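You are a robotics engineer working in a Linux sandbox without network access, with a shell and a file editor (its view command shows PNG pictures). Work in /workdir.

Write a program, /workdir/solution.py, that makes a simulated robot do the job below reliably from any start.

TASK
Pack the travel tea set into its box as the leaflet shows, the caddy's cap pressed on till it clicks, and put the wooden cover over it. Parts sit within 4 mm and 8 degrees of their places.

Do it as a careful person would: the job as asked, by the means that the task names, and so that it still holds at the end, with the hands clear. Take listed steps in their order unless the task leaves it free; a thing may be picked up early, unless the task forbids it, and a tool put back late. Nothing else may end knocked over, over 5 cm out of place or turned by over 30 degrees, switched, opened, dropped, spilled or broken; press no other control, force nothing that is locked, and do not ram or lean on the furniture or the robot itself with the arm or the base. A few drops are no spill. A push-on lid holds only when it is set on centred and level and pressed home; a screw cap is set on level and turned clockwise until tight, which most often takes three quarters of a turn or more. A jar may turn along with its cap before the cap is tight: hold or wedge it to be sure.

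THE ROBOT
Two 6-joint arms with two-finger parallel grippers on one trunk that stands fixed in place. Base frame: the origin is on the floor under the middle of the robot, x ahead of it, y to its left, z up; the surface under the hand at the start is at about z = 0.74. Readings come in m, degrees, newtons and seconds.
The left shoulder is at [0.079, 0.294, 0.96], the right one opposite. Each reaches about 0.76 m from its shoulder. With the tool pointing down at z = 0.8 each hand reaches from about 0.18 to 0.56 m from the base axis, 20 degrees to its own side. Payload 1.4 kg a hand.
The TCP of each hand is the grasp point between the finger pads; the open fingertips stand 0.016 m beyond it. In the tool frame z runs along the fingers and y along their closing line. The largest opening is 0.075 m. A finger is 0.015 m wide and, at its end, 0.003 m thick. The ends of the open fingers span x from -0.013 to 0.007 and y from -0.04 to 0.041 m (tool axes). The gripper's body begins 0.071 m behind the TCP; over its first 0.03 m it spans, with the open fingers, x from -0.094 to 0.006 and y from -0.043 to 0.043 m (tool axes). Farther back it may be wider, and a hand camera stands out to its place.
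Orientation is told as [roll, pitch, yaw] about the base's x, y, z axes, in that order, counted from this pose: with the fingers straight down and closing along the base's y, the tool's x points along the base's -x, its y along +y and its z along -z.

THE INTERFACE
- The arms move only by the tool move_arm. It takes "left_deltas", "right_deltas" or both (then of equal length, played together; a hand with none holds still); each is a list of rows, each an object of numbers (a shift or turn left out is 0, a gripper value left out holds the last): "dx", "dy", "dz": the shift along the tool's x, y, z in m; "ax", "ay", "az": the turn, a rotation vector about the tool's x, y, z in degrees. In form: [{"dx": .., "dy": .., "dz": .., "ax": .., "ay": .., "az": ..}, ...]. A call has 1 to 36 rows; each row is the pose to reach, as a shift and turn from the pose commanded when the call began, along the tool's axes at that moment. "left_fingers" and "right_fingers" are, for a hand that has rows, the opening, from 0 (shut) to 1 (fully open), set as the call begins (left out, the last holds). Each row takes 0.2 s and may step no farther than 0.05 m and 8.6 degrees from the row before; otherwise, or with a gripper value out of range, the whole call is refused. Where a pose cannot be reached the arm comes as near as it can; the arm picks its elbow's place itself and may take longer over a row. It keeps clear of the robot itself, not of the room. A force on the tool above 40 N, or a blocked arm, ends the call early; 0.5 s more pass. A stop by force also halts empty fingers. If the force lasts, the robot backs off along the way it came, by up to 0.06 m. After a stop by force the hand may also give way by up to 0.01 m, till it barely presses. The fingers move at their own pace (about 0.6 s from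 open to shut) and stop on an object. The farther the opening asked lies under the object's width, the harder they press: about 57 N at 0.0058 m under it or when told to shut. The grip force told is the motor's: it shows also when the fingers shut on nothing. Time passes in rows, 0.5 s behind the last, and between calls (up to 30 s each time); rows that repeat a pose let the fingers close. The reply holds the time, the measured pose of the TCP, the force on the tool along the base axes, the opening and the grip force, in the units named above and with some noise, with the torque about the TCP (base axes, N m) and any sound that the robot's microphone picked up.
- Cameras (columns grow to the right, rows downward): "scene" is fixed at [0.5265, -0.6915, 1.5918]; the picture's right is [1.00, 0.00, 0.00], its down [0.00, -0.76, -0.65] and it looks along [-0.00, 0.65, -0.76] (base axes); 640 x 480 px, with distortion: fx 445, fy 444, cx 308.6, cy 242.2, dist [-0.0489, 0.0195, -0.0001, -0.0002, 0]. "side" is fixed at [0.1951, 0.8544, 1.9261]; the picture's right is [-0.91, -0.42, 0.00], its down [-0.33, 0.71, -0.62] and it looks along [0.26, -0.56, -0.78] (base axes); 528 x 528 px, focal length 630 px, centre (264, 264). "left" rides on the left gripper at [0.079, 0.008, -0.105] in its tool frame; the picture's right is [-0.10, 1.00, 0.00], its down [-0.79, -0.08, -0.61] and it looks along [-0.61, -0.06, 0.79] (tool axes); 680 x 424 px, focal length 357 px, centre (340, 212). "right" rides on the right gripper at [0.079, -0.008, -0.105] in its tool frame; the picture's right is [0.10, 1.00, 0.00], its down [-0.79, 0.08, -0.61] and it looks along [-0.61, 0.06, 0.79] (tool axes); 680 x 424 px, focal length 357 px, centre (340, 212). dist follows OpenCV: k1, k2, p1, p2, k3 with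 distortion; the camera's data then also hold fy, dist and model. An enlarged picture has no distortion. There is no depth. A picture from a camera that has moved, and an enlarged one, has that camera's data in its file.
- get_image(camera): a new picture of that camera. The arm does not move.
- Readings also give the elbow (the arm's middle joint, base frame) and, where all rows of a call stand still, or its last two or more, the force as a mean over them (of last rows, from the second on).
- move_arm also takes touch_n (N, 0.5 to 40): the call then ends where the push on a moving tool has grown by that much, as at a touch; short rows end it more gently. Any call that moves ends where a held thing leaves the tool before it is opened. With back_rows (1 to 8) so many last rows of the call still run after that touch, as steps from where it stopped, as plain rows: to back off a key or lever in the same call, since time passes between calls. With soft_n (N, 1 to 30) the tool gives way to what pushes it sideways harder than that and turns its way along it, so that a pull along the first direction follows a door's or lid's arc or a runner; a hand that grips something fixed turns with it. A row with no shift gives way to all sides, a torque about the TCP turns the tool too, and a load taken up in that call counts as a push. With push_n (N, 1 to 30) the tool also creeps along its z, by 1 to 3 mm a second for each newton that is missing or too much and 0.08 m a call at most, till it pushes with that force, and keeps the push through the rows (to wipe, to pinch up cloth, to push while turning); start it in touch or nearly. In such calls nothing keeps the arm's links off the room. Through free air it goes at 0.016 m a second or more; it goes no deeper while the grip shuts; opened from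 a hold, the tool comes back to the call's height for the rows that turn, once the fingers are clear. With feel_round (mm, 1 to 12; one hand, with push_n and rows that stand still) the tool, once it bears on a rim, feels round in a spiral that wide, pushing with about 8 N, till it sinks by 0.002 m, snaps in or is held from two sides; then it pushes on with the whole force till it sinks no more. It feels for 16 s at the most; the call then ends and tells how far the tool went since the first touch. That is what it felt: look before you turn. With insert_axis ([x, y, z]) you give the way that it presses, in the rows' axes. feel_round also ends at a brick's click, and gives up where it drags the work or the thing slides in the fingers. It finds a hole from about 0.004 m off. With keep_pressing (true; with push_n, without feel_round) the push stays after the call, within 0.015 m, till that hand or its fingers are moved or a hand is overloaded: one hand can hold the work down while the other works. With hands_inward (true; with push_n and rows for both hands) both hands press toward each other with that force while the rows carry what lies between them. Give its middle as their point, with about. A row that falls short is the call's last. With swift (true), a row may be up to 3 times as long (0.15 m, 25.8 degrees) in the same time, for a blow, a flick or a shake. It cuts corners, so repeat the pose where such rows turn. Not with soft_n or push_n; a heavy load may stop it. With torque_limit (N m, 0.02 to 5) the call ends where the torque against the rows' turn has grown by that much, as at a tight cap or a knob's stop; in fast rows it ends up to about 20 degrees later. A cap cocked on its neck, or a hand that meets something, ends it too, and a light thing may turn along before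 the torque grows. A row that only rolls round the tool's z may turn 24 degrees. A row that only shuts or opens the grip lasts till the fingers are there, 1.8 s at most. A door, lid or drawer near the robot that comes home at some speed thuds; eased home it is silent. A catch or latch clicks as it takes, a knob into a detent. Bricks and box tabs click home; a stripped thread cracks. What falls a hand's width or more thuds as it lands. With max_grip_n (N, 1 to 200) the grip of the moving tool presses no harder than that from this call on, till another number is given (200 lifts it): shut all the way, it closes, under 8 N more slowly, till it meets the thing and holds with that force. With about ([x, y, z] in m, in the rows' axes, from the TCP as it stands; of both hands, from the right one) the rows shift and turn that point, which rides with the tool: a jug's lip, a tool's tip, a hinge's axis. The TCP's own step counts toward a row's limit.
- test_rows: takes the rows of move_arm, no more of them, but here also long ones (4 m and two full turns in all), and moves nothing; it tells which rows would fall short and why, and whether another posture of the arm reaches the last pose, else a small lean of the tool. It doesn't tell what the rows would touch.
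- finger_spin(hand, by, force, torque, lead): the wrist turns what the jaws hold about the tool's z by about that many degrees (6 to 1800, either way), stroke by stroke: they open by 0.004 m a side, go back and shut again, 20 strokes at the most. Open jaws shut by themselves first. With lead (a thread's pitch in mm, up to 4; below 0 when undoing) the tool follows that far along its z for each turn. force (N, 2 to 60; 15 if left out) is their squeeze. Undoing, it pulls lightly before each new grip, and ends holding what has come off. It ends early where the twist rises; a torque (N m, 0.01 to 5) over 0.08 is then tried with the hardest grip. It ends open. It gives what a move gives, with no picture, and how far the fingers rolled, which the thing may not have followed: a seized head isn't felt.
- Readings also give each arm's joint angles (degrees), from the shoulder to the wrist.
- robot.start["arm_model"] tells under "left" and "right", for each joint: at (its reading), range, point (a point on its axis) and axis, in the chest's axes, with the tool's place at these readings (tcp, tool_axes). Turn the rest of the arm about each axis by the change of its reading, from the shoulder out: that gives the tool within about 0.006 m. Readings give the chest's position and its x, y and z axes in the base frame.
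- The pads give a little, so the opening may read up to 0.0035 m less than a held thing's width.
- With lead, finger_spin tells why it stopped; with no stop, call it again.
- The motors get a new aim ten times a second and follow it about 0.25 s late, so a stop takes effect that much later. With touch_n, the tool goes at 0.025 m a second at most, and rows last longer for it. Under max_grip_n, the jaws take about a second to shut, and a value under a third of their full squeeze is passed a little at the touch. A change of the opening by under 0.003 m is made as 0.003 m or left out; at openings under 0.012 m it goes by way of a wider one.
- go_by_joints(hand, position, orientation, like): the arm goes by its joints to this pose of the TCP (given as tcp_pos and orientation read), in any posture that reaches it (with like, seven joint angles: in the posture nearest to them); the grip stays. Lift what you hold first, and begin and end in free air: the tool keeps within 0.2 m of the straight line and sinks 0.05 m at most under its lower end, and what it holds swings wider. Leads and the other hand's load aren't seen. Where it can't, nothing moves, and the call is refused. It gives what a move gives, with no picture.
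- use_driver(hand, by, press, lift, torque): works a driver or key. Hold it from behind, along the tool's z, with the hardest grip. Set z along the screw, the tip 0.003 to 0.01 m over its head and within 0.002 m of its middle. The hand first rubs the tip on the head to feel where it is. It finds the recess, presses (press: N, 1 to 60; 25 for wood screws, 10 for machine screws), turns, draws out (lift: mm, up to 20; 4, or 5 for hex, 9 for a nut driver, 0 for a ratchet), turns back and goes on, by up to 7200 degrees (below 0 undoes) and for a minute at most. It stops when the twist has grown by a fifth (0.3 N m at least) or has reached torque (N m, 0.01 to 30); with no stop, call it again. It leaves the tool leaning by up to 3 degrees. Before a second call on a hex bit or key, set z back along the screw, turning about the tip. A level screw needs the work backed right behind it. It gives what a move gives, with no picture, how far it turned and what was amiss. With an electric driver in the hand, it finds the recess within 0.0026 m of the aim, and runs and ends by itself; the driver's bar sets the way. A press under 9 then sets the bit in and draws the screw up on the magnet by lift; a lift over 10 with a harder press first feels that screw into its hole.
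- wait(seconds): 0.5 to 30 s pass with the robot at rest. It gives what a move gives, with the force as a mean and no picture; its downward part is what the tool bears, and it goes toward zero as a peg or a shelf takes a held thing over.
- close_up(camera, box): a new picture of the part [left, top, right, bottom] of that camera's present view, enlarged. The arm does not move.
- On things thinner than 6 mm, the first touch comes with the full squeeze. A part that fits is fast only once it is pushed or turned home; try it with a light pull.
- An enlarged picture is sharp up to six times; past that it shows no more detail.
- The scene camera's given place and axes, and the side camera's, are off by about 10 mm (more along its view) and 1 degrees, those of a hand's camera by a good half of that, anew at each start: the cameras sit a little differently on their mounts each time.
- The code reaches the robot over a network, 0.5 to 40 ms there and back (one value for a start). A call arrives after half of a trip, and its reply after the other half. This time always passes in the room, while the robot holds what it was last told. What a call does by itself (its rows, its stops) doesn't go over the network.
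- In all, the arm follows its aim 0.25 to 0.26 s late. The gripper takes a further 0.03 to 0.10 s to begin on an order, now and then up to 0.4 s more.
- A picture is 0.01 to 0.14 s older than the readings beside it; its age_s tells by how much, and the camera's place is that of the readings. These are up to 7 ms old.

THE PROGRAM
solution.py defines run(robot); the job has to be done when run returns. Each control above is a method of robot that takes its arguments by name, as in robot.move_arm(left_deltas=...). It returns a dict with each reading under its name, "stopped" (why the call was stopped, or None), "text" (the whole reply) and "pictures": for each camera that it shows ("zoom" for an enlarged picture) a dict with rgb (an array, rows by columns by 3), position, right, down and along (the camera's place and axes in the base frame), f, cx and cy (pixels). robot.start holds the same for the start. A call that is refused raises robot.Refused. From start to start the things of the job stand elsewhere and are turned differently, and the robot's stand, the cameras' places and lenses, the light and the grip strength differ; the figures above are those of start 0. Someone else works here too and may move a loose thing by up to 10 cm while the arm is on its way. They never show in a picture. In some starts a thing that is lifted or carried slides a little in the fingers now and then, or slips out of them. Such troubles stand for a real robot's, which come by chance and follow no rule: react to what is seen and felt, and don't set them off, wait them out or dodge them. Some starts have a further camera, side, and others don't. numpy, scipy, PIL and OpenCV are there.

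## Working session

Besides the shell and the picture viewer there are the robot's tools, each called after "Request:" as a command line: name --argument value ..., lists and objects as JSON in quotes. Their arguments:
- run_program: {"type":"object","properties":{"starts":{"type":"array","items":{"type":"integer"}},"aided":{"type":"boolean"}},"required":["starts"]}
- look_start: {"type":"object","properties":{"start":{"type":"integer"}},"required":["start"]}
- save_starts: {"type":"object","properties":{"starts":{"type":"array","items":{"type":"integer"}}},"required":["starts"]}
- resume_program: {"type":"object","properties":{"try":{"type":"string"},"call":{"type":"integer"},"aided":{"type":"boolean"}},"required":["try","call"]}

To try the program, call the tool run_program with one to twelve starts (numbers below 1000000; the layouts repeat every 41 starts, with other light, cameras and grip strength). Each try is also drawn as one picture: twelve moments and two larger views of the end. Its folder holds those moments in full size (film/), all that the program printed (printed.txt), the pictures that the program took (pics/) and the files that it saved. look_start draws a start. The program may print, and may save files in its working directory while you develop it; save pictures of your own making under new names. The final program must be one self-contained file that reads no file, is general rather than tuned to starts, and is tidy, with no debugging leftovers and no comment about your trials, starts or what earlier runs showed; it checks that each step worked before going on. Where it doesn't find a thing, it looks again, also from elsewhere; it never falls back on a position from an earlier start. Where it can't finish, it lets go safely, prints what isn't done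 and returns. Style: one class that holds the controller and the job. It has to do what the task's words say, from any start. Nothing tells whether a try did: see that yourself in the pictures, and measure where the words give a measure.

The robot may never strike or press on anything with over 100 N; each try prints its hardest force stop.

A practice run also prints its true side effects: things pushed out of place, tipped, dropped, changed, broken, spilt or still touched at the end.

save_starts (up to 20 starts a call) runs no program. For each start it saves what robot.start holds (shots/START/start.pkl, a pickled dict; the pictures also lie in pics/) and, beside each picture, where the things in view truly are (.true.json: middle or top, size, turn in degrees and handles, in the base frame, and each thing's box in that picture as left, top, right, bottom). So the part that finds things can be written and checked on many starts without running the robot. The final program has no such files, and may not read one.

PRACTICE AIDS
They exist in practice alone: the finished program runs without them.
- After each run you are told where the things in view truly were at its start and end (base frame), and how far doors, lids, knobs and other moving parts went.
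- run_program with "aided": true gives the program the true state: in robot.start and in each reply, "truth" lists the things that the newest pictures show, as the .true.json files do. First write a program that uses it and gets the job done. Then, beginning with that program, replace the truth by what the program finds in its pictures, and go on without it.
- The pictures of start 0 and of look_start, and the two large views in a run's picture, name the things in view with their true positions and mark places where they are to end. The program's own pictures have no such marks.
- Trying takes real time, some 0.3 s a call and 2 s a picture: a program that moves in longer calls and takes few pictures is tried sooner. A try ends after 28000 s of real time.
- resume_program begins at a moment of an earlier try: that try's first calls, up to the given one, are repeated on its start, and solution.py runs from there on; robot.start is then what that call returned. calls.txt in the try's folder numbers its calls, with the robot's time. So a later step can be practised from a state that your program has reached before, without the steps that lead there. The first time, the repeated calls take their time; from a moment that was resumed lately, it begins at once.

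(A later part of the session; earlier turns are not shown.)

View /workdir/view/m.png

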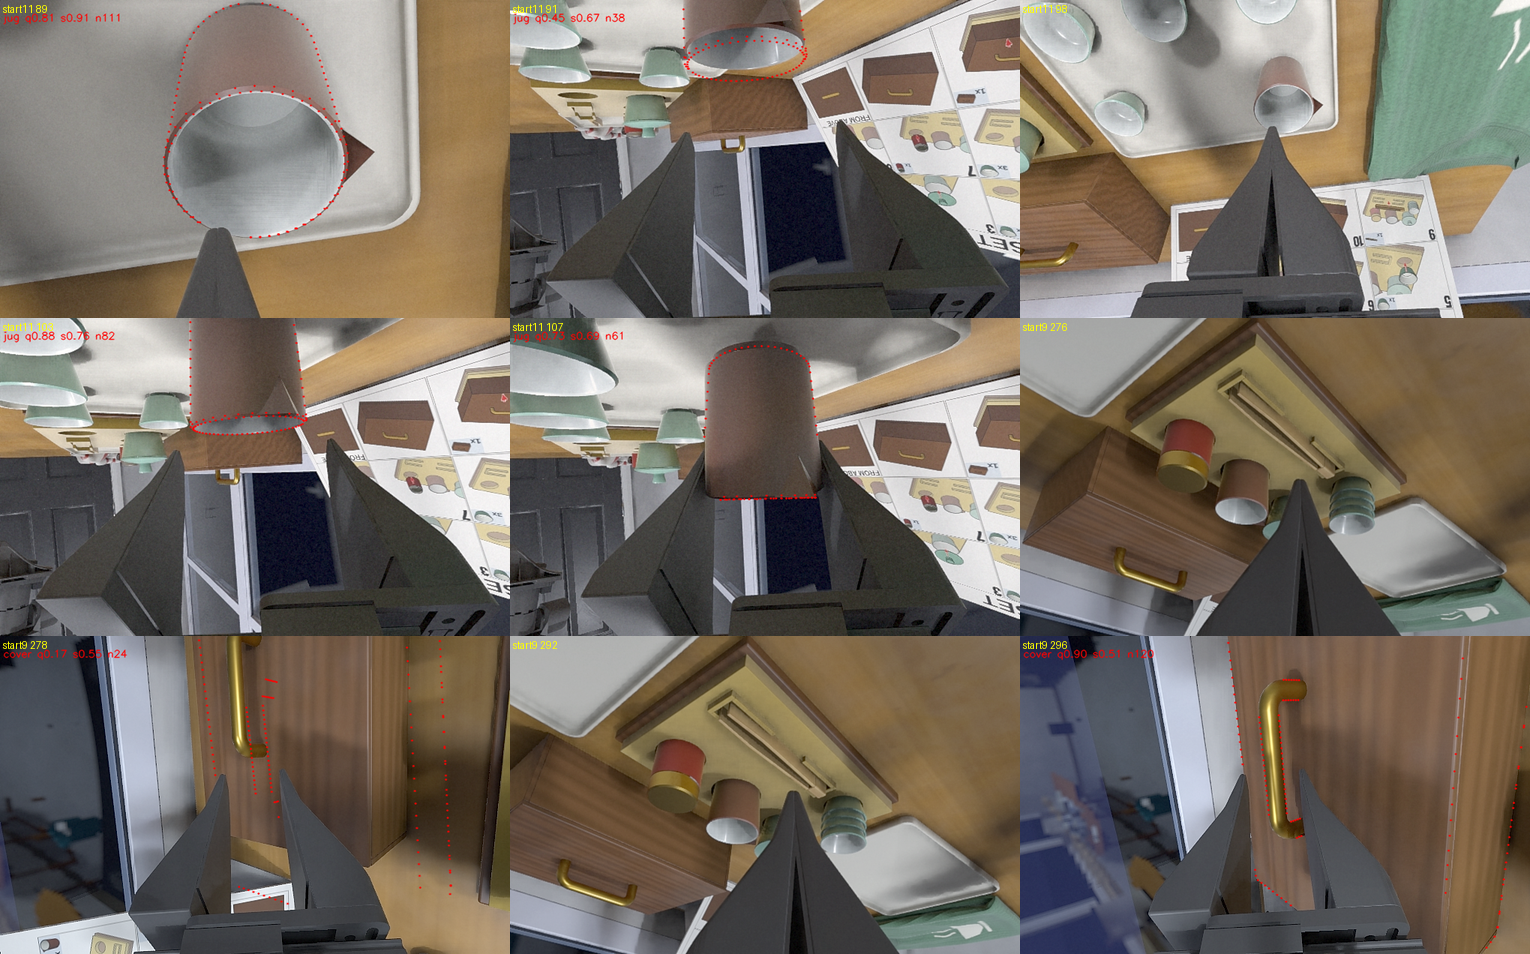

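```bash
cd /workdir; wc -l src/*.py; sed -n 1,420p src/f_job.py
```

```text
   91 src/a_geom.py
  106 src/b_shapebits.py
  144 src/c_models.py
  257 src/d_vision.py
   76 src/e_kin.py
  839 src/f_job.py
 1513 total


# --------------------------------------------------------------------- job

TABLE, TRAY, ABOVE_PARTS = 0.74, 0.744, 0.822
SIGHT = unit(np.array([-0.45, 0, 0.89]))

# For each joint: its stiffness in N m, the weight of the arm that it bears as if at the hand in N,
# how far it trails its command without load, the smallest step worth asking of it, and its play.
STIFFNESS = np.array([80, 80, 80, 10, 10, 10])
OWN_WEIGHT = np.array([0, 16, 15, 1.75, 1.75, 0])
FRICTION = np.array([0.18, 0.18, 0.05, 0.3, 0.27, 0.24]) * DEG
LEAST_STEP = np.array([0.04, 0.08, 0.08, 0.08, 0.2, 0.2]) * DEG
BACKLASH = np.array([0.13, 0, 0, 0, 0.04, 0.12]) * DEG

# How each thing is held, in mm: height and width where the pads meet it, how far
# that spot lies behind the fingertips, and the opening before.
GRASPS = {kind: Record(height=height * MM, width=width * MM, bite=bite * MM, opening=opening * MM)
          for kind, (height, width, bite, opening) in dict(
              bowl=(49, 64, 17, 75), lid=(25, 18, 9, 40), jug=(61, 56, 18, 75), cup=(31, 50, 12, 68),
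              caddy=(39, 46, 13, 64), cap=(11, 46, 6, 62), tongs=(15, 16, 11, 36),
              cover=(BAR_HEIGHT, 12, 16, 29)).items()}

# Where each thing sits on its base, the height at which it enters, the play there
# and how far above its seat it is let go, in mm.
SEATS = {pair: Record(frame=pose(np.r_[spot, height] * MM), depth=(entry - height) * MM, play=play * MM, rest=rest * MM)
         for pair, (spot, height, entry, play, rest) in {
             ("bowl", "box"): (HOLES["bowl"][0], SLAB_TOP, FOAM_TOP, 2.5, -1),
             ("lid", "bowl"): ((0, 0), 44, 50, 2, -1),
             ("jug", "box"): (HOLES["jug"][0], SLAB_TOP, FOAM_TOP, 2.5, -1),
             ("cup", "box"): (HOLES["cup"][0], SLAB_TOP, FOAM_TOP, 2.5, -1),
             ("cup", "cup"): ((0, 0), 10, 32, 3, 5),
             ("caddy", "box"): (HOLES["caddy"][0], SLAB_TOP, FOAM_TOP, 1.4, -1),
             ("cap", "caddy"): ((0, 0), 49.4, 59.5, 1.4, -1),
             ("tongs", "box"): (CRADLE, FOAM_TOP, CRADLE_TOP, 2.4, -1),
             ("cover", "box"): ((0, 0), SLAB_TOP, FOAM_TOP, 2, -4)}.items()}

LEAFLET = [("bowl", "box"), ("lid", "bowl"), ("jug", "box"), ("cup", "box"), *[("cup", "cup")] * 3,
           ("caddy", "box"), ("cap", "caddy"), ("tongs", "box"), ("cover", "box")]
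RELEASE, COVER_WEIGHT = 12 * MM, 3.6
KEYED = ("jug", "tongs", "cover")
GOOD_FIT = dict(box=0.7, cover=0.6, bowl=0.5, lid=0.55, jug=0.5, cup=0.45, caddy=0.55, cap=0.55, tongs=0.6)


def droop(chain, angles):
    """How far each joint gives way for each newton that hangs from the hand."""
    return forward(chain, angles)[1][:, 2] / STIFFNESS


def pad_spot(grasp):
    """The point between the pads, in the tool frame, that is to meet the thing."""
    return np.array([0.35 * MM, 0, 14.4 * MM]) - grasp.bite * np.array([0.36, 0, 0.93])


class Trouble(Exception):
    """A step didn't work out."""


class BoxMoved(Trouble):
    """The box isn't where it was last seen."""


class Thing:
    """What is known of one object; home is where it was found, base what it is packed on."""

    def __init__(self, kind, frame):
        self.kind, self.shape, self.frame, self.home, self.base = kind, SHAPES[kind], frame, frame, None
        self.turn_sigma = 3 if kind in ("tongs", "cover") else 0.01


class Packer:
    """Drives the two arms and packs the box."""

    def __init__(self, robot):
        self.robot = robot
        self.arms = [self.make_arm("left", 1), self.make_arm("right", -1)]
        self.box = Thing("box", upright((0.49, -0.05, TABLE)))
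        self.things = []
        self.sightings = []
        self.spots = []
        self.watching = None
        self.clicked = False
        self.reply = robot.start
        self.note()

    # ---- the arms

    def make_arm(self, hand, side):
        chain = read_arm(self.robot.start, hand)
        mount = inverse(chain.tool) @ camera_of(self.robot.start["pictures"][hand])
        return Record(hand=hand, side=side, chain=chain, told_mount=mount, mount=mount, errors=np.zeros(12),
                      angles=chain.zero, command=chain.zero, slack=np.zeros(6), sag=np.zeros(6),
                      load=None, grip=None, weight=0.0)

    def note(self):
        for arm in self.arms:
            angles, position, orientation, arm.width = (
                self.reply[f"{arm.hand}_{name}"] for name in ("joint angles", "tcp_pos", "orientation", "width"))
            told = pose(position, Rotation.from_euler("xyz", orientation, degrees=True).as_matrix() * [-1, 1, -1])
            self.track(arm, np.array(angles)[JOINTS] * DEG, 0.03 * DEG, told, 0.04 * DEG)

    def track(self, arm, angles, angle_noise, told, turn_noise):
        """Blends joint readings and a told pose, and works out where the tool really is."""
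        frames, effects = forward(arm.chain, angles)
        weights = 1 / np.repeat([0.12 * MM, turn_noise], 3)
        slopes, misses = effects[0] * weights[:, None], pose_errors(told[None], frames)[0] * weights
        angles = angles + np.linalg.solve(slopes.T @ slopes + np.eye(6) / angle_noise ** 2, slopes.T @ misses)
        arm.slack = np.clip(arm.slack + angles - arm.angles, -BACKLASH, BACKLASH)
        arm.angles = angles
        arm.tool = true_tools(arm.chain, angles - arm.slack, arm.errors)[0]
        if arm.load:
            arm.load.frame = arm.tool @ arm.grip

    def solve(self, arm, tools, margin=1.5 * DEG):
        """Joint angles that really bring the tool to these poses, and the distance left to each."""
        offsets, flange = arm.errors[:6], nudged(np.eye(4), arm.errors[6:])
        limits = arm.chain.limits + [margin, -margin] + offsets[:, None]
        angles, left = backward(arm.chain, np.array(tools) @ inverse(flange), limits, arm.angles + offsets)
        return angles - offsets, left

    def send(self, arm, commands, opening=None, **options):
        """Commands rows of joint angles."""
        rows = [arm.command]
        for command in np.clip(commands, *(arm.chain.limits + np.array([0.3, -0.3]) * DEG).T):
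            step = difference(*forward(arm.chain, [rows[-1], command])[0])
            pieces = 1 + int(max(np.linalg.norm(step[:3]) / 0.04, np.linalg.norm(step[3:]) / (7 * DEG)))
            rows += list(np.linspace(rows[-1], command, pieces + 1)[1:])
        if opening is not None:
            options[f"{arm.hand}_fingers"] = float(np.clip(opening / OPENING, 0, 1))
        for first in range(0, len(rows) - 1, 36):
            start, *aims = forward(arm.chain, rows[first:first + 37])[0]
            steps = [difference(start, aim) / np.repeat([1, DEG], 3) for aim in aims]
            deltas = [dict(zip(("dx", "dy", "dz", "ax", "ay", "az"), map(float, step))) for step in steps]
            self.reply = self.robot.move_arm(**{f"{arm.hand}_deltas": deltas}, **options)
            self.note()
            self.clicked |= any(sound in self.reply.get("heard", "") for sound in ("snap", "click"))
            arm.command = rows[first + len(aims)]
            if self.reply["stopped"]:
                arm.command = arm.angles
                raise Trouble(f"the {arm.hand} arm stopped: {self.reply['stopped']}")

    def drive(self, arm, path, opening=None, touching=False):
        """Takes the joints along a path, leading each by its load, friction and backlash."""
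        give = droop(arm.chain, [arm.angles, *path])
        frictions = FRICTION + 0.11 * np.abs(give) * (OWN_WEIGHT + arm.weight)
        last, slack, most = arm.angles - arm.slack, arm.slack, frictions[0] + 0.1 * DEG
        trailing = np.clip(arm.command - arm.angles - arm.sag - arm.weight * give[0], -most, most)
        heading, commands = np.zeros(6), []
        for angles, friction, yielding in zip(path, frictions[1:], give[1:]):
            way = np.sign(angles - last) * (np.abs(angles - last) > np.where(heading, 0.02 * DEG, LEAST_STEP))
            last, heading = np.where(way, angles, last), np.where(way, way, heading)
            lead = heading * np.maximum(friction, heading * trailing * (len(path) < 9)) + arm.weight * yielding
            slack = np.where(way, way * BACKLASH, slack)
            commands.append(last + slack + arm.sag + lead)
        self.send(arm, commands + commands[-1:], opening)
        surprise = arm.command - arm.angles - arm.sag - lead
        if touching:
            return
        if np.abs(surprise).max() > 3.5 * DEG:
            self.send(arm, [arm.command - surprise] * 2)
            raise Trouble(f"the {arm.hand} arm fell short")
        usual = np.clip(surprise, -0.4 * DEG, 0.4 * DEG)
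        arm.sag = arm.sag + surprise - usual + 0.3 * usual * (heading != 0)

    def bear(self, arm, weight):
        """Takes up a weight, or hands it over to what the load stands on, without moving."""
        change, arm.weight = (weight - arm.weight) * droop(arm.chain, arm.angles)[0], weight
        if change.any():
            self.send(arm, np.linspace(arm.command, arm.command + change, 7)[1:])

    def move(self, arm, *goals, pace=0.012, touching=False):
        """Moves the tool along straight lines through the goals."""
        path, left = self.solve(arm, glide(arm.tool, goals, pace))
        if left[-1] > 3 * MM or left.max() > 15 * MM:
            raise Trouble(f"the {arm.hand} arm can't reach there")
        self.drive(arm, path, touching=touching)

    def lower(self, arm, depth, touching=False):
        self.move(arm, shifted(arm.tool, -depth * UP), pace=0.005, touching=touching)

    def lift(self, arm, height):
        self.move(arm, shifted(arm.tool, height * UP))

    def set_fingers(self, arm, opening):
        self.send(arm, [arm.command], opening)

    def clearance(self, arm, tools, width, skip=(), load=None):
        """How far hand and load keep from the table and the things, at each of the tool poses."""
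        fingers = finger_points(width)
        if load:
            fingers = np.vstack([fingers, carry(arm.grip, load.shape.edges[::3, :3])])
        tools = np.array(tools)
        points = np.vstack([fingers, BULK]) @ tools[:, :3, :3].transpose(0, 2, 1) + tools[:, None, :3, 3]
        gaps = points[..., 2] - np.r_[np.full(len(fingers), TRAY - 15 * MM), np.full(len(BULK), TRAY + 12 * MM)]
        for shape, frame in self.bodies(arm.load, *skip):
            gaps = np.minimum(gaps, shape.body(carry(inverse(frame), points)))
        return gaps.min(1)

    def bodies(self, *skip):
        return [(thing.shape, thing.frame) for thing in self.things if thing not in skip]

    def travel(self, arm, goal, opening=None):
        self.take_turn(arm)
        self.drive(arm, self.route(arm, goal, max(arm.width, opening or 0)), opening)

    def route(self, arm, goal, width):
        """A path that goes up, across and down, no higher than is needed to clear everything."""
        if self.solve(arm, [goal])[1][0] > 3 * MM:
            raise Trouble(f"the {arm.hand} arm can't reach there")
        ends = [arm.tool, goal]
        margin = 0.035 if arm.weight else 0.018
        for level in min(end[2, 3] for end in ends) + np.arange(0, 0.25, 0.012):
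            corners = [shifted(end, max(0, level - end[2, 3]) * UP) for end in ends]
            across = true_tools(arm.chain, self.solve(arm, glide(corners[0], corners[1:], 0.015))[0], arm.errors)
            if self.clearance(arm, across, width, load=arm.load).min() > (margin if level < 1.0 else margin / 2):
                way = [corner for corner, end in zip(corners, ends) if corner[2, 3] > end[2, 3] + MM]
                return self.solve(arm, glide(arm.tool, [*way, goal], 0.028))[0]
        raise Trouble(f"the {arm.hand} arm finds no free way")

    def park(self, arm):
        aside = tool_pose((0.29, arm.side * 0.45, 0.96), 10 * DEG, arm.side * 25 * DEG)
        self.drive(arm, self.route(arm, aside, arm.width))

    def take_turn(self, arm):
        """Gets the other arm out of this one's way."""
        other = self.other(arm)
        if other is not self.watching and (other.tool[0, 3] > 0.33 or other.side * other.tool[1, 3] < 0.4):
            self.park(other)

    def other(self, arm):
        return self.arms[arm is self.arms[0]]

    def nearer(self, point):
        return self.arms[int(point[1] < 0)]

    def bearing(self, arm, point):
        x, y, _ = point - arm.chain.points[0]
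        return np.arctan2(y, x)

    # ---- looking

    def look(self, arm, zoom=None, times=3):
        """A view from the hand's camera; zoom is a point to enlarge so many times."""
        if arm is self.watching:
            zoom, times = self.box.frame[:3, 3] + 0.04 * UP, 1.6
        if zoom is None:
            picture = self.robot.get_image(camera=arm.hand)["pictures"][arm.hand]
        else:
            whole = make_view(self.robot.start["pictures"][arm.hand], arm.tool @ arm.mount)
            half = whole.centre / times
            middle = np.clip(project(whole, zoom), half, 2 * whole.centre - half)
            window = [float(value) for value in (*(middle - half), *(middle + half))]
            picture = self.robot.close_up(camera=arm.hand, box=window)["pictures"]["zoom"]
        self.track(arm, arm.angles, 0.3 * DEG, camera_of(picture) @ inverse(arm.told_mount), 0.02 * DEG)
        view = make_view(picture, arm.tool @ arm.mount)
        hide_hand(view, arm.tool, arm.width)
        if arm is self.watching and self.other(arm).load:
            hide(view, carry(self.other(arm).tool, np.vstack([BULK, finger_points(0.012)])))
        return view

    def viewpoint(self, arm, point, distance, tilt, swing, roll):
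        """A tool pose that looks at a point from as steeply above as the arm can; angles in degrees."""
        heading = self.bearing(arm, point) + swing * DEG
        tools = [tool_pose((0, 0, 0), angle * DEG, heading, roll * DEG) for angle in range(tilt, 56, 4)]
        tools = [shifted(tool, point - carry(tool, arm.told_mount[:3, 3] + distance * SIGHT)) for tool in tools]
        tools = [shifted(tool, max(0, ABOVE_PARTS + 0.03 - tool[2, 3]) * UP) for tool in tools]
        usable = (self.solve(arm, tools, 6 * DEG)[1] < MM) & (self.clearance(arm, tools, OPENING) > 0.02)
        if not usable.any():
            raise Trouble(f"the {arm.hand} hand finds no place to look from")
        return tools[usable.argmax()]

    def look_at(self, arm, point, distance, tilt=0, swing=0, roll=0):
        self.travel(arm, self.viewpoint(arm, point, distance, tilt, swing, roll), 0.0)
        return self.look(arm)

    def measure(self, view, thing, sigma, *guesses, reaches=(14, 9, 6, 4, 3, 2.5)):
        """The thing's pose in the view, if it is near where it is expected or near a guess."""
        return settle(view, thing.shape, guesses or [thing.frame], sigma, self.bodies(thing), reaches)

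    # ---- calibration

    def calibrate(self):
        for arm in self.arms:
            arm.mount, quality = fit_mount(self.robot.start["pictures"][arm.hand], arm.told_mount, arm.width)
            self.park(arm)
            if quality < 0.7:
                picture = self.robot.get_image(camera=arm.hand)["pictures"][arm.hand]
                arm.mount, quality = fit_mount(picture, arm.told_mount, arm.width)
            if quality < 0.6:
                raise Trouble(f"the {arm.hand} camera doesn't make out its fingers")
        self.persist(self.calibrate_arms, 3)
        self.box.home = self.box.frame
        self.things.append(self.box)

    def calibrate_arms(self):
        self.sightings = []
        for arm in self.arms:
            self.add_sighting(arm, self.seek_box(arm))
            for distance, tilt, swing, roll in ((0.32, 20, -40, 0), (0.3, 34, -15, 0), (0.3, 34, 20, 0),
                                                (0.33, 0, 40, 0), (0.31, 20, 0, -40), (0.31, 20, 0, 40)):
                view = self.look_at(arm, self.box.frame[:3, 3], distance, tilt, swing, roll)
                match = self.spot_box(view, self.box.frame, 0.05)
                if match:
                    self.add_sighting(arm, match)
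            if sum(sighting.arm is arm for sighting in self.sightings) < 5:
                raise Trouble(f"the {arm.hand} camera got too few views of the box")

    def seek_box(self, arm):
        for shift in ((0, 0, 0), (0, 0.1, 0), (0, -0.1, 0), (-0.08, 0, 0)):
            guess = shifted(self.box.frame, shift)
            match = self.spot_box(self.look_at(arm, guess[:3, 3], 0.38, 12), guess, 0.16)
            if match:
                return match
        raise Trouble("the box is nowhere to be seen")

    def spot_box(self, view, guess, span):
        """Finds the box, with what is packed in it, within span of the guess."""
        def around(frame):
            change = frame @ inverse(self.box.frame)
            return [(thing.shape, change @ thing.frame if thing.base else thing.frame)
                    for thing in self.things if thing is not self.box]

        def best(frames, reaches=(14, 9, 6, 4, 3, 2.5)):
            fits = [fit([view], self.box.shape, frame, spread(30, 30, 5, 8), around(frame), reaches) for frame in frames]
            return max(fits, key=support)
        match = best([guess])
        if match.quality < 0.9:
            places = search(view, self.box.shape, guess, span, np.arange(-18, 19, 6) * DEG, 4.0, count=4)
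            rough = best([guess, *places], (24, 18, 14, 10, 7, 5, 4, 3, 2.5)).frame
            match = best([nudged(rough, np.array([0, 0, 0, x, y, 0]) * DEG) for x in (-3, 0, 3) for y in (-3, 0, 3)])
        packed = any(thing.base for thing in self.things)
        return match if match.quality > (0.75 if packed else 0.82) and match.seen > 0.4 else None

    def add_sighting(self, arm, match):
        """Finds the joint and flange errors of both arms, and the box, that explain all sightings."""
        self.sightings.append(Record(arm=arm, angles=arm.angles - arm.slack, tool=inverse(match.frame) @ arm.tool))
        prior, noise = np.r_[np.full(6, 3 * DEG), spread(3, 3, 1.5, 1.5)], spread(0.7, 0.7, 0.15, 0.2)

        def box_at(values):
            return upright((*values[24:26], TABLE), values[26])

        def misses(values):
            rows = [values[:24] / np.tile(prior, 2)]
            for each, errors in zip(self.arms, values[:24].reshape(2, 12)):
                own = [sighting for sighting in self.sightings if sighting.arm is each]
                if own:
                    seen = box_at(values) @ np.array([sighting.tool for sighting in own])
                    rows.append(pose_errors(seen, true_tools(each.chain, [s.angles for s in own], errors)) / noise)
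            return np.concatenate([row.ravel() for row in rows])
        values = np.r_[self.arms[0].errors, self.arms[1].errors, self.box.frame[:2, 3], yaw_of(self.box.frame)]
        result = least_squares(misses, values, x_scale=0.01)
        if np.abs(result.fun).max() > 5:
            self.box.frame = levelled(match.frame, TABLE)
            raise Trouble("the views of the box don't agree")
        self.box.frame = box_at(result.x)
        for each, errors in zip(self.arms, result.x[:24].reshape(2, 12)):
            each.errors = errors
            each.tool = true_tools(each.chain, each.angles - each.slack, errors)[0]

    # ---- finding the parts

    def loose(self, *kinds):
        return [thing for thing in self.things if thing.kind in kinds and not thing.base]

    def missing(self):
        """The kinds of parts of which fewer are known than the leaflet shows."""
        kinds = [kind for kind, _ in LEAFLET[:-1]]
        return [kind for kind in dict.fromkeys(kinds)
                if sum(thing.kind == kind for thing in self.things) < kinds.count(kind)]

    def survey(self, spots):
        """Looks round each spot in turn, and then from other sides, until all parts are known."""
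        for shift, distance, swing in ((0.015, 0.36, 0), (-0.05, 0.33, 15), (0.03, 0.33, -25), (0, 0.4, 35)):
            for spot in spots:
                if self.missing():
                    arm = self.nearer(spot - self.box.frame[:3, 3])
                    view = self.look_at(arm, spot + (shift, 0, 0.02), distance, swing=swing * arm.side)
                    self.find_parts(arm, view, spot)

    def find_parts(self, arm, view, spot):
        finds = []
        for kind in self.missing():
            yaws = np.arange(-24, 25, 6) * DEG if kind == "tongs" else (0,)
            for place in search(view, SHAPES[kind], upright(spot), 0.16, yaws, 2.5, self.bodies(), 8 if kind == "cup" else 3):
                match = fit([view], SHAPES[kind], place, spread(8, 2, 0.5, 8), self.bodies())
                if match.quality > 0.6 * GOOD_FIT[kind] and match.seen > 0.4:
                    finds.append((support(match), Thing(kind, levelled(match.frame, spot[2]))))
        for _, thing in sorted(finds, key=lambda find: -find[0]):
            if thing.kind in self.missing() and not any(overlap(thing, other) for other in self.things):
                close = self.look(arm, zoom=carry(thing.frame, thing.shape.height / 2 * UP))
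                match = self.measure(close, thing, spread(4, 2, 0.5, 4))
                if match.quality > GOOD_FIT[thing.kind] and match.seen > 0.4:
                    thing.frame = thing.home = levelled(match.frame, spot[2])
                    self.things.append(thing)

    def find_cover(self):
        arm = self.nearer(self.box.frame[:3, 3])
        for shift, swing in (((0.22, 0, 0), 0), ((0.22, 0, 0), -25 * arm.side), ((0.25, 0.1, 0), 0), ((0.25, -0.1, 0), 0)):
            guess = shifted(self.box.frame, shift)
            view = self.look_at(arm, guess[:3, 3] + 0.06 * UP, 0.42, 12, swing)
            places = search(view, SHAPES["cover"], guess, 0.12, np.arange(-18, 19, 6) * DEG, 3.0, self.bodies(), 5)
            match = best_fit([view], SHAPES["cover"], places, spread(15, 3, 0.6, 8), self.bodies())
            if match.quality > GOOD_FIT["cover"] and match.seen > 0.5:
                self.things.append(Thing("cover", levelled(match.frame, TABLE)))
                return
        raise Trouble("the cover is nowhere to be seen")

    def refresh(self, view):
        """Forgets a loose thing near the camera that has gone from its place."""
        for thing in self.loose(*GRASPS):
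            if np.linalg.norm(thing.frame[:3, 3] - view.camera[:3, 3]) < 0.33:
                match = self.measure(view, thing, spread(4, 2, 1, 4))
                if match.seen > 0.7 and match.quality < 0.45 * GOOD_FIT[thing.kind]:
                    self.lose(thing)

    def forget(self, thing):
        self.things.remove(thing)
        self.spots.insert(0, np.r_[thing.frame[:2, 3], TRAY])

    def lose(self, thing):
```

```bash
cd /workdir; sed -n 420,900p src/f_job.py
```

```text
    def lose(self, thing):
        self.forget(thing)
        raise Trouble(f"the {thing.kind} isn't where it was")

    def read_spout(self, arm, jug):
        """Turns the jug's frame to where its spout points."""
        middle = carry(jug.frame, 0.05 * UP)
        for swing in (0, 30, -30):
            self.look_at(arm, middle, 0.26, 0, swing)
            view = self.look(arm, zoom=middle)
            match = self.measure(view, jug, spread(4, 2, 1, 0.01), reaches=(30, 20, 14, 9, 6, 4, 3, 2.5))
            if match.quality < GOOD_FIT["jug"]:
                self.lose(jug)
            yaw, score = spout_yaw(view, match.frame, self.bodies(jug))
            if score > 7:
                jug.frame = jug.frame @ upright((0, 0, 0), yaw)
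                return
        raise Trouble("the jug's spout can't be made out")

    # ---- planning

    def merits(self, arm, tools, width, skip):
        """Rates tool poses by room, reach and comfort; those below zero won't do."""
        tools = np.array(tools)
        outward = unit((tools[:, :3, 3] - arm.chain.points[0]) * [1, 1, 0])
        angles, left = self.solve(arm, tools, 5 * DEG)
        stretch = self.solve(arm, shifted(tools, 0.07 * UP + 0.015 * outward), 5 * DEG)[1]
        room = np.minimum(*(self.clearance(arm, shifted(tools, height * UP), width, skip) for height in (0, 0.02)))
        merit = 50 + np.minimum(room, 0.014) / MM - stretch / MM - 0.03 * np.abs(angles[:, 5]) / DEG
        return np.where((left < MM) & (room > 2 * MM), merit, -100)

    def plan(self, thing, base):
        """The arm, and the tool's pose in the thing's frame, that suit both ends of the move."""
        grasp, seat = GRASPS[thing.kind], base.frame @ SEATS[thing.kind, base.kind].frame
        turns = dict(jug=[*range(-135, -40, 10), *range(45, 140, 10)], tongs=[-90, 90]).get(thing.kind, range(-180, 180, 12))
        tilts = np.arange(14, 63, 4)
        # The tongs are taken a little off their middle, so that the camera sees both their ends.
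        spot = (-0.01 * (thing.kind == "tongs"), 0, grasp.height)
        holds = [upright((0, 0, 0), heading * DEG) @ tool_pose(spot, tilt * DEG, 0) @ pose(-pad_spot(grasp))
                 for tilt in tilts for heading in turns]
        options = []
        for arm in self.arms:
            if max(np.linalg.norm(end[:2, 3] - arm.chain.points[0, :2]) for end in (thing.frame, seat)) < 0.72:
                taking = self.merits(arm, thing.frame @ holds, grasp.opening, [thing]).reshape(len(tilts), -1)
                setting = self.merits(arm, seat @ holds, grasp.width + RELEASE, [thing, base]).reshape(len(tilts), -1)
                if thing.kind not in KEYED:
                    setting = setting.max(1, keepdims=True)
                merit = np.where(np.minimum(taking, setting) > 0, taking + setting - 0.15 * tilts[:, None], 0)
                options.append((merit.max(), arm, holds[merit.argmax()]))
        merit, arm, hold = max(options, key=lambda option: option[0], default=(0, None, None))
        if merit <= 0:
            raise Trouble(f"no hand can take the {thing.kind} to its place")
        return arm, hold

    def plan_cover(self, cover):
        """The arm, and the hold on the bar from the side, that suit both ends of the move."""
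        grasp, seat = GRASPS["cover"], self.box.frame @ SEATS["cover", "box"].frame
        choices = [(tilt, skew, roll) for tilt in range(32, 75, 3) for skew in range(-32, 33, 8) for roll in (-90, 90)]
        holds = [tool_pose(grasp.height * UP, tilt * DEG, 0, roll * DEG) @ pose(rotation=turn([0, skew * DEG, 0]))
                 @ pose(-pad_spot(grasp)) for tilt, skew, roll in choices]
        options = []
        for arm in self.arms:
            taking, setting = cover.frame @ holds, seat @ holds
            outward = unit((cover.frame[:3, 3] - arm.chain.points[0]) * [1, 1, 0])
            needed = [shifted(taking, 0.004 * outward), shifted(taking, 0.04 * UP), setting, shifted(setting, 0.1 * UP)]
            reach = np.max([self.solve(arm, tools, 5 * DEG)[1] for tools in needed], 0)
            stretch = self.solve(arm, shifted(taking, 0.1 * UP + 0.02 * outward), 10 * DEG)[1]
            room = self.clearance(arm, taking, grasp.opening)
            merit = 50 + np.minimum(room, 0.007) / MM * 3 - stretch / MM - np.abs(choices) @ [0.15, 0.1, 0]
            merit = np.where((reach < MM) & (room > 2 * MM), np.maximum(merit, 1), 0)
            options.append((merit.max(), arm, holds[merit.argmax()]))
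        merit, arm, hold = max(options, key=lambda option: option[0])
        if merit <= 0:
            raise Trouble("no hand can take the cover to its place")
        return arm, hold

    def seat_yaw(self, arm, base):
        """How the load is to be turned on its base: as the leaflet shows, or as suits the arm."""
        thing = arm.load
        if thing.kind in KEYED:
            return 0
        seat = base.frame @ SEATS[thing.kind, base.kind].frame
        yaws = np.arange(-180, 180, 6) * DEG
        tools = [seat @ upright((0, 0, 0), yaw) @ inverse(arm.grip) for yaw in yaws]
        merits = self.merits(arm, tools, arm.width + RELEASE, [base])
        if merits.max() < 0:
            raise Trouble(f"the {thing.kind} can't be set down as it is held")
        return yaws[merits.argmax()]

    # ---- picking and placing

    def pick(self, arm, thing, hold):
        grasp = GRASPS[thing.kind]
        if thing.kind == "cover":
            way, clear, high = -(thing.frame @ hold)[:3, 2], grasp.bite + 0.018, grasp.bite + 0.045
        else:
            way, clear = UP, thing.shape.height - grasp.height + grasp.bite + 0.01
            high = max(clear + 0.015, ABOVE_PARTS + grasp.bite - thing.frame[2, 3] - grasp.height)
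        self.travel(arm, shifted(thing.frame @ hold, high * way + 0.005 * UP), grasp.opening)
        view = self.look(arm)
        self.refresh(view)
        self.follow(view, thing)
        self.move(arm, shifted(thing.frame @ hold, clear * way))
        miss = np.zeros(3)
        for _ in range(3):
            self.follow(self.look(arm), thing)
            goal = thing.frame @ hold
            aim = shifted(goal, -np.clip(0.7 * miss, -3 * MM, 3 * MM))
            self.move(arm, shifted(aim, clear * way), aim, pace=0.007)
            miss = arm.tool[:3, 3] - goal[:3, 3]
            if np.linalg.norm(miss) < (5 if thing.kind == "cover" else 3) * MM:
                break
            self.move(arm, shifted(arm.tool, clear * way))
        else:
            raise Trouble(f"the fingers don't get round the {thing.kind}")
        self.set_fingers(arm, 0)
        if not -7 * MM < arm.width - grasp.width < 4 * MM:
            self.let_go(arm, thing)
            raise Trouble(f"the {thing.kind} isn't gripped")
        arm.load, arm.grip, thing.base = thing, inverse(arm.tool) @ thing.frame, None
        arm.grip = shifted(arm.grip, [0, -carry(arm.grip, grasp.height * UP)[1], 0])
        self.bear(arm, COVER_WEIGHT * (thing.kind == "cover"))
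        self.lift(arm, 0.02)
        self.see_load(arm, self.look(arm))

    def follow(self, view, thing):
        match = self.measure(view, thing, spread(4, 2.5, 1.5, thing.turn_sigma))
        if match.quality < GOOD_FIT[thing.kind]:
            self.lose(thing)
        thing.frame = match.frame if lean_of(match.frame) > 4 * DEG else levelled(match.frame, match.frame[2, 3])

    def see_load(self, arm, view, *guesses):
        """Measures how the load sits in the fingers, where it may have slid."""
        thing = arm.load
        if arm.width < GRASPS[thing.kind].width - 9 * MM:
            arm.load = None
            self.lose(thing)
        sigma = spread(3, 3, 3, thing.turn_sigma) * ([0.2, 0.7, 0.7, 1, 0.25, 0.25] if thing.kind == "tongs" else 1)
        match = self.measure(view, thing, sigma, thing.frame, *guesses)
        if match.quality < 0.85:
            slid = slides(view, thing.shape, arm.tool, arm.grip, self.bodies(thing))
            other = best_fit([view], thing.shape, slid, sigma, self.bodies(thing), (4, 3, 2.5, 2.5))
            if other.quality > match.quality + 0.05 and other.count > 0.9 * match.count:
                match = other
        if match.quality < GOOD_FIT[thing.kind]:
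            raise Trouble(f"the {thing.kind} can't be made out in the fingers")
        thing.frame, arm.grip = match.frame, inverse(arm.tool) @ match.frame

    def see_base(self, view, base):
        """Where the base is in this view, and the correction that the box shows for the view."""
        match = self.measure(view, self.box, spread(3, 0.2, 0.1, 1) if self.watching else spread(3, 2, 0.5, 0.7))
        if match.quality < GOOD_FIT["box"]:
            raise BoxMoved("the box isn't where it was")
        correction = match.frame @ inverse(self.box.frame)
        if base is not self.box:
            match = self.measure(view, base, spread(1, 0.7, 0.7, 0.01), correction @ base.frame, reaches=(6, 4, 3, 2.5))
        return match.frame if match.quality > GOOD_FIT[base.kind] else correction @ base.frame, correction

    def follow_box(self, match):
        """Takes the box, and all that is packed in it, to be where it has now been seen."""
        if not match:
            raise Trouble("the box is out of sight")
        change = levelled(match.frame, TABLE) @ inverse(self.box.frame)
        for thing in self.things:
            if thing.base or thing is self.box:
                thing.frame = change @ thing.frame

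    def deliver(self, arm, base, eye):
        """Places the load, watched by the camera of the arm eye; goes after the box if that is moved."""
        place = self.place_cover if arm.load.kind == "cover" else self.place
        try:
            place(arm, base, eye)
        except BoxMoved:
            self.lift(arm, 0.06 if eye is arm else max(0.0, ABOVE_PARTS + 0.03 - arm.load.frame[2, 3]))
            self.follow_box(self.spot_box(self.look(eye), self.box.frame, 0.12))
            place(arm, base, eye)

    def sight(self, arm, base, eye, spot):
        """Looks where the load's seat is, and how far the load is from it."""
        view = self.look(eye)
        self.see_load(arm, view, *[base.frame @ spot] * (eye is not arm))
        target = self.see_base(view, base)[0] @ spot
        return target, difference(target, arm.load.frame)

    def place(self, arm, base, eye):
        """Brings the load over its seat, lines it up and lowers it."""
        thing = arm.load
        seat = SEATS[thing.kind, base.kind]
        spot = seat.frame @ upright((0, 0, 0), self.seat_yaw(arm, base))
        self.travel(arm, shifted(base.frame @ spot, (seat.depth + 0.022) * UP) @ inverse(arm.grip))
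        for attempt in range(16):
            target, miss = self.sight(arm, base, eye, spot)
            gap, lean = miss[2] - seat.depth, np.linalg.norm(miss[3:5])
            twist = abs(miss[5]) * thing.shape.radius * (thing.kind in KEYED)
            if miss[2] < max(seat.rest, 0) + 2 * MM and lean * thing.shape.radius < 2.5 * MM:
                return
            if thing.kind == "cap" and gap < -2 * MM:
                return
            allowed = seat.play * (0.55 + 0.04 * attempt)
            straight = lean < 2 * DEG and lean * thing.shape.radius < 2 * MM and twist < 0.7 * allowed
            if straight and np.hypot(np.linalg.norm(miss[:2]), twist) < allowed and -MM < gap < 5 * MM:
                self.insert(arm, seat, gap)
                continue
            hover = shifted(target, (seat.depth + 2.5 * MM) * UP)
            goal = shifted(arm.tool, hover[:3, 3] - thing.frame[:3, 3]) if straight else hover @ inverse(arm.grip)
            raised = [shifted(arm.tool, (0.012 - gap) * UP)] * bool(gap < 0.008)
            self.move(arm, *raised, shifted(goal, 0.012 * UP), goal, pace=0.006)
        raise Trouble(f"the {thing.kind} doesn't go into its place")

    def place_cover(self, arm, box, eye):
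        """Hooks one corner of the cover over the foam, draws it up to the foam and lets the rest down."""
        cover, seat = arm.load, SEATS["cover", "box"]
        outward = np.array([-1, eye.side, 0])
        corner, tipping = outward * [0.085, 0.124, 0], np.array([-eye.side * 3, -4, 0]) * DEG

        def holding(target, offset, height, tipped):
            low = pose(corner + offset * MM * outward + height * MM * UP, turn(tipped * tipping))
            return target @ low @ pose(-corner) @ inverse(arm.grip)
        self.travel(arm, holding(box.frame @ seat.frame, 0, 95, 0))
        for attempt in range(14):
            target, miss = self.sight(arm, box, eye, seat.frame)
            if miss[2] + np.abs(miss[3:5]) @ [0.124, 0.085] < seat.depth - 4 * MM:
                return
            if attempt % 2:
                way = ((3.5, 13, 1), (3.5, 5, 1), (-2.5, 5, 1), (-2.5, 2, 0.5), (-1.5, 0, 0), (0, -5, 0))
                self.move(arm, *(holding(target, *stage) for stage in way), pace=0.004, touching=True)
            else:
                raised = [shifted(arm.tool, 0.02 * UP)] * bool(attempt)
                self.move(arm, *raised, holding(target, 0, 35, 0), holding(target, 3.5, 19, 1), pace=0.008)
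        raise Trouble("the cover doesn't go into its place")

    def insert(self, arm, seat, gap):
        """Lowers the load onto its seat, unless it lands on the edge."""
        entry = arm.tool[2, 3] - gap
        self.lower(arm, gap + min(6 * MM, seat.depth + MM), touching=True)
        rest = arm.tool[2, 3] - (entry - seat.depth) - seat.rest
        if entry - arm.tool[2, 3] > 2.5 * MM and rest > 1.5 * MM:
            self.lower(arm, rest, touching=True)

    def let_go(self, arm, thing):
        self.bear(arm, 0)
        arm.load = None
        self.set_fingers(arm, GRASPS[thing.kind].width + RELEASE)
        self.withdraw(arm)

    def withdraw(self, arm):
        """Draws the fingers off a thing: upward, or backward where they lie one over the other."""
        self.move(arm, shifted(arm.tool, 0.035 * (-arm.tool[:3, 2] if abs(arm.tool[2, 1]) > 0.45 else UP)))

    def put_back(self, arm):
        thing = arm.load
        self.lift(arm, 0.03)
        self.travel(arm, shifted(thing.home @ inverse(arm.grip), 0.012 * UP))
        self.lower(arm, 0.013, touching=True)
        self.let_go(arm, thing)
        thing.frame = thing.home

    def seated(self, view, thing):
        """Whether a thing sits in its place on its base; None if it isn't made out."""
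        frame, correction = self.see_base(view, thing.base)
        seat = frame @ SEATS[thing.kind, thing.base.kind].frame
        proper = seat @ upright((0, 0, 0), yaw_of(thing.frame) - yaw_of(seat))
        verdict = None
        for sigma, guesses in ((spread(2, 0.4, 1, thing.turn_sigma), [proper]),
                               (spread(3, 3, 3, thing.turn_sigma), [proper, thing.frame])):
            match = self.measure(view, thing, sigma, *guesses)
            if not verdict and match.quality > GOOD_FIT[thing.kind] and match.seen > 0.3:
                thing.frame, miss = inverse(correction) @ match.frame, difference(seat, match.frame)
                askew = np.linalg.norm(miss[3:5]) > 5 * DEG or (thing.kind in KEYED and abs(miss[5]) > 6 * DEG)
                verdict = not askew and np.linalg.norm(miss[:2]) < 3.5 * MM and abs(miss[2]) < 2.5 * MM
        return verdict

    def inspect(self, arm, *things):
        """Checks that things sit in their places, and looks from elsewhere at any that don't seem to."""
        view = self.look(arm)
        for thing in things:
            verdicts = [self.seated(view, thing)]
            for swing in (0, 30, -30):
                if not verdicts[-1]:
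                    middle = carry(thing.frame, thing.shape.height / 2 * UP)
                    view = self.look_at(arm, middle, 0.25 + thing.shape.radius, 10, swing)
                    verdicts.append(self.seated(view, thing))
            if not verdicts[-1]:
                thing.base = None
                if all(verdict is None for verdict in verdicts):
                    self.lose(thing)
                raise Trouble(f"the {thing.kind} doesn't sit in its place")

    # ---- the job

    def next_step(self):
        """The kind of thing that the leaflet packs next and what it goes on, or None."""
        top = dict(box=self.box)
        for kind, base in LEAFLET:
            packed = [thing for thing in self.things if thing.kind == kind and thing.base is top[base]]
            if not packed:
                return kind, top[base]
            top[kind] = packed[0]
        return None

    def take_stock(self):
        if not self.loose("cover"):
            self.find_cover()
        beside = np.r_[self.box.home[:2, 3], TRAY]
        self.survey(self.spots + [beside + shift for shift in ((0, -0.3, 0), (0, 0.3, 0))])
        self.spots = []
        if self.missing():
            raise Trouble(f"no {self.missing()[0]} is to be seen")

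    def pack(self, kind, base):
        thing = min(self.loose(kind), key=lambda thing: np.linalg.norm(thing.frame[:2, 3] - base.frame[:2, 3]))
        if kind == "jug":
            self.read_spout(self.nearer(thing.frame[:3, 3] - self.box.frame[:3, 3]), thing)
        arm, hold = self.plan(thing, base)
        self.pick(arm, thing, hold)
        self.clicked = False
        self.deliver(arm, base, arm)
        if kind == "cap":
            self.press_cap(arm)
        thing.base = base
        self.let_go(arm, thing)
        if kind == "jug":
            self.read_spout(arm, thing)
        self.inspect(arm, thing)

    def press_cap(self, arm):
        """Presses harder and harder till the cap clicks, then eases off."""
        start = arm.tool
        for depth in np.arange(18, 75, 8) * MM:
            if not self.clicked:
                self.drive(arm, self.solve(arm, [shifted(start, -depth * UP)] * 2)[0], touching=True)
        self.send(arm, [arm.angles + arm.sag] * 2)
        if not self.clicked:
            raise Trouble("the cap doesn't click")

    def watch(self, eye):
        """Sets a hand's camera beside the box, and takes out of its pose what error the box shows."""
        self.look_at(eye, self.box.frame[:3, 3] - 0.01 * UP, 0.48, 24, -eye.side * 12)
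        self.watching = eye
        match = self.spot_box(self.look(eye), self.box.frame, 0.05)
        if not match or np.linalg.norm(match.frame[:3, 3] - self.box.frame[:3, 3]) > 6 * MM:
            raise BoxMoved("the box isn't where it was")
        error = inverse(eye.tool) @ self.box.frame @ inverse(match.frame) @ eye.tool
        eye.errors[6:] = difference(np.eye(4), nudged(np.eye(4), eye.errors[6:]) @ error)

    def put_on_cover(self):
        cover = self.loose("cover")[0]
        arm, hold = self.plan_cover(cover)
        eye = self.other(arm)
        self.look_at(eye, self.box.frame[:3, 3], 0.33, 10)
        bases = [thing.base for thing in self.things]
        self.inspect(eye, *[thing for thing in self.things if thing.base and thing not in bases])
        self.watch(eye)
        self.pick(arm, cover, hold)
        self.deliver(arm, self.box, eye)
        cover.base = self.box
        self.let_go(arm, cover)
        self.inspect(eye, cover)
        self.watching = None

    def advance(self):
        self.take_stock()
        kind, base = self.next_step()
        if kind == "cover":
            self.put_on_cover()
        else:
            self.pack(kind, base)

    def free_hands(self):
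        self.watching = None
        for arm in self.arms:
            if arm.load and arm.width > GRASPS[arm.load.kind].width - 9 * MM:
                self.put_back(arm)
            elif arm.load:
                self.forget(arm.load)
            arm.load = None
            if self.clearance(arm, [arm.tool], 0)[0] < 5 * MM:
                self.withdraw(arm)

    def recover(self):
        self.free_hands()
        self.follow_box(self.seek_box(min(self.arms, key=lambda arm: np.linalg.norm(arm.tool[:3, 3] - self.box.frame[:3, 3]))))

    def persist(self, step, tries, remedy=None):
        for attempt in range(tries):
            try:
                if attempt and remedy:
                    remedy()
                return step()
            except Trouble as trouble:
                if attempt == tries - 1:
                    raise
                print(f"Trying again, as {trouble}.")

    def work(self):
        while self.next_step():
            self.persist(self.advance, 5, self.recover)
        for arm in self.arms:
            self.park(arm)

    def run(self):
        try:
            self.calibrate()
            self.work()
        except (Trouble, self.robot.Refused) as trouble:
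            self.give_up(trouble)

    def give_up(self, trouble):
        """Lets go safely and tells what isn't done."""
        step = self.next_step()
        print(f"Stopped, as {trouble}.", f"Not done: the {step[0]} and all that follows it." if step else "")
        for deed in (self.free_hands, *(lambda arm=arm: self.park(arm) for arm in self.arms)):
            try:
                deed()
            except (Trouble, self.robot.Refused) as further:
                print(f"While clearing the hands: {further}.")


def run(robot):
    Packer(robot).run()
```

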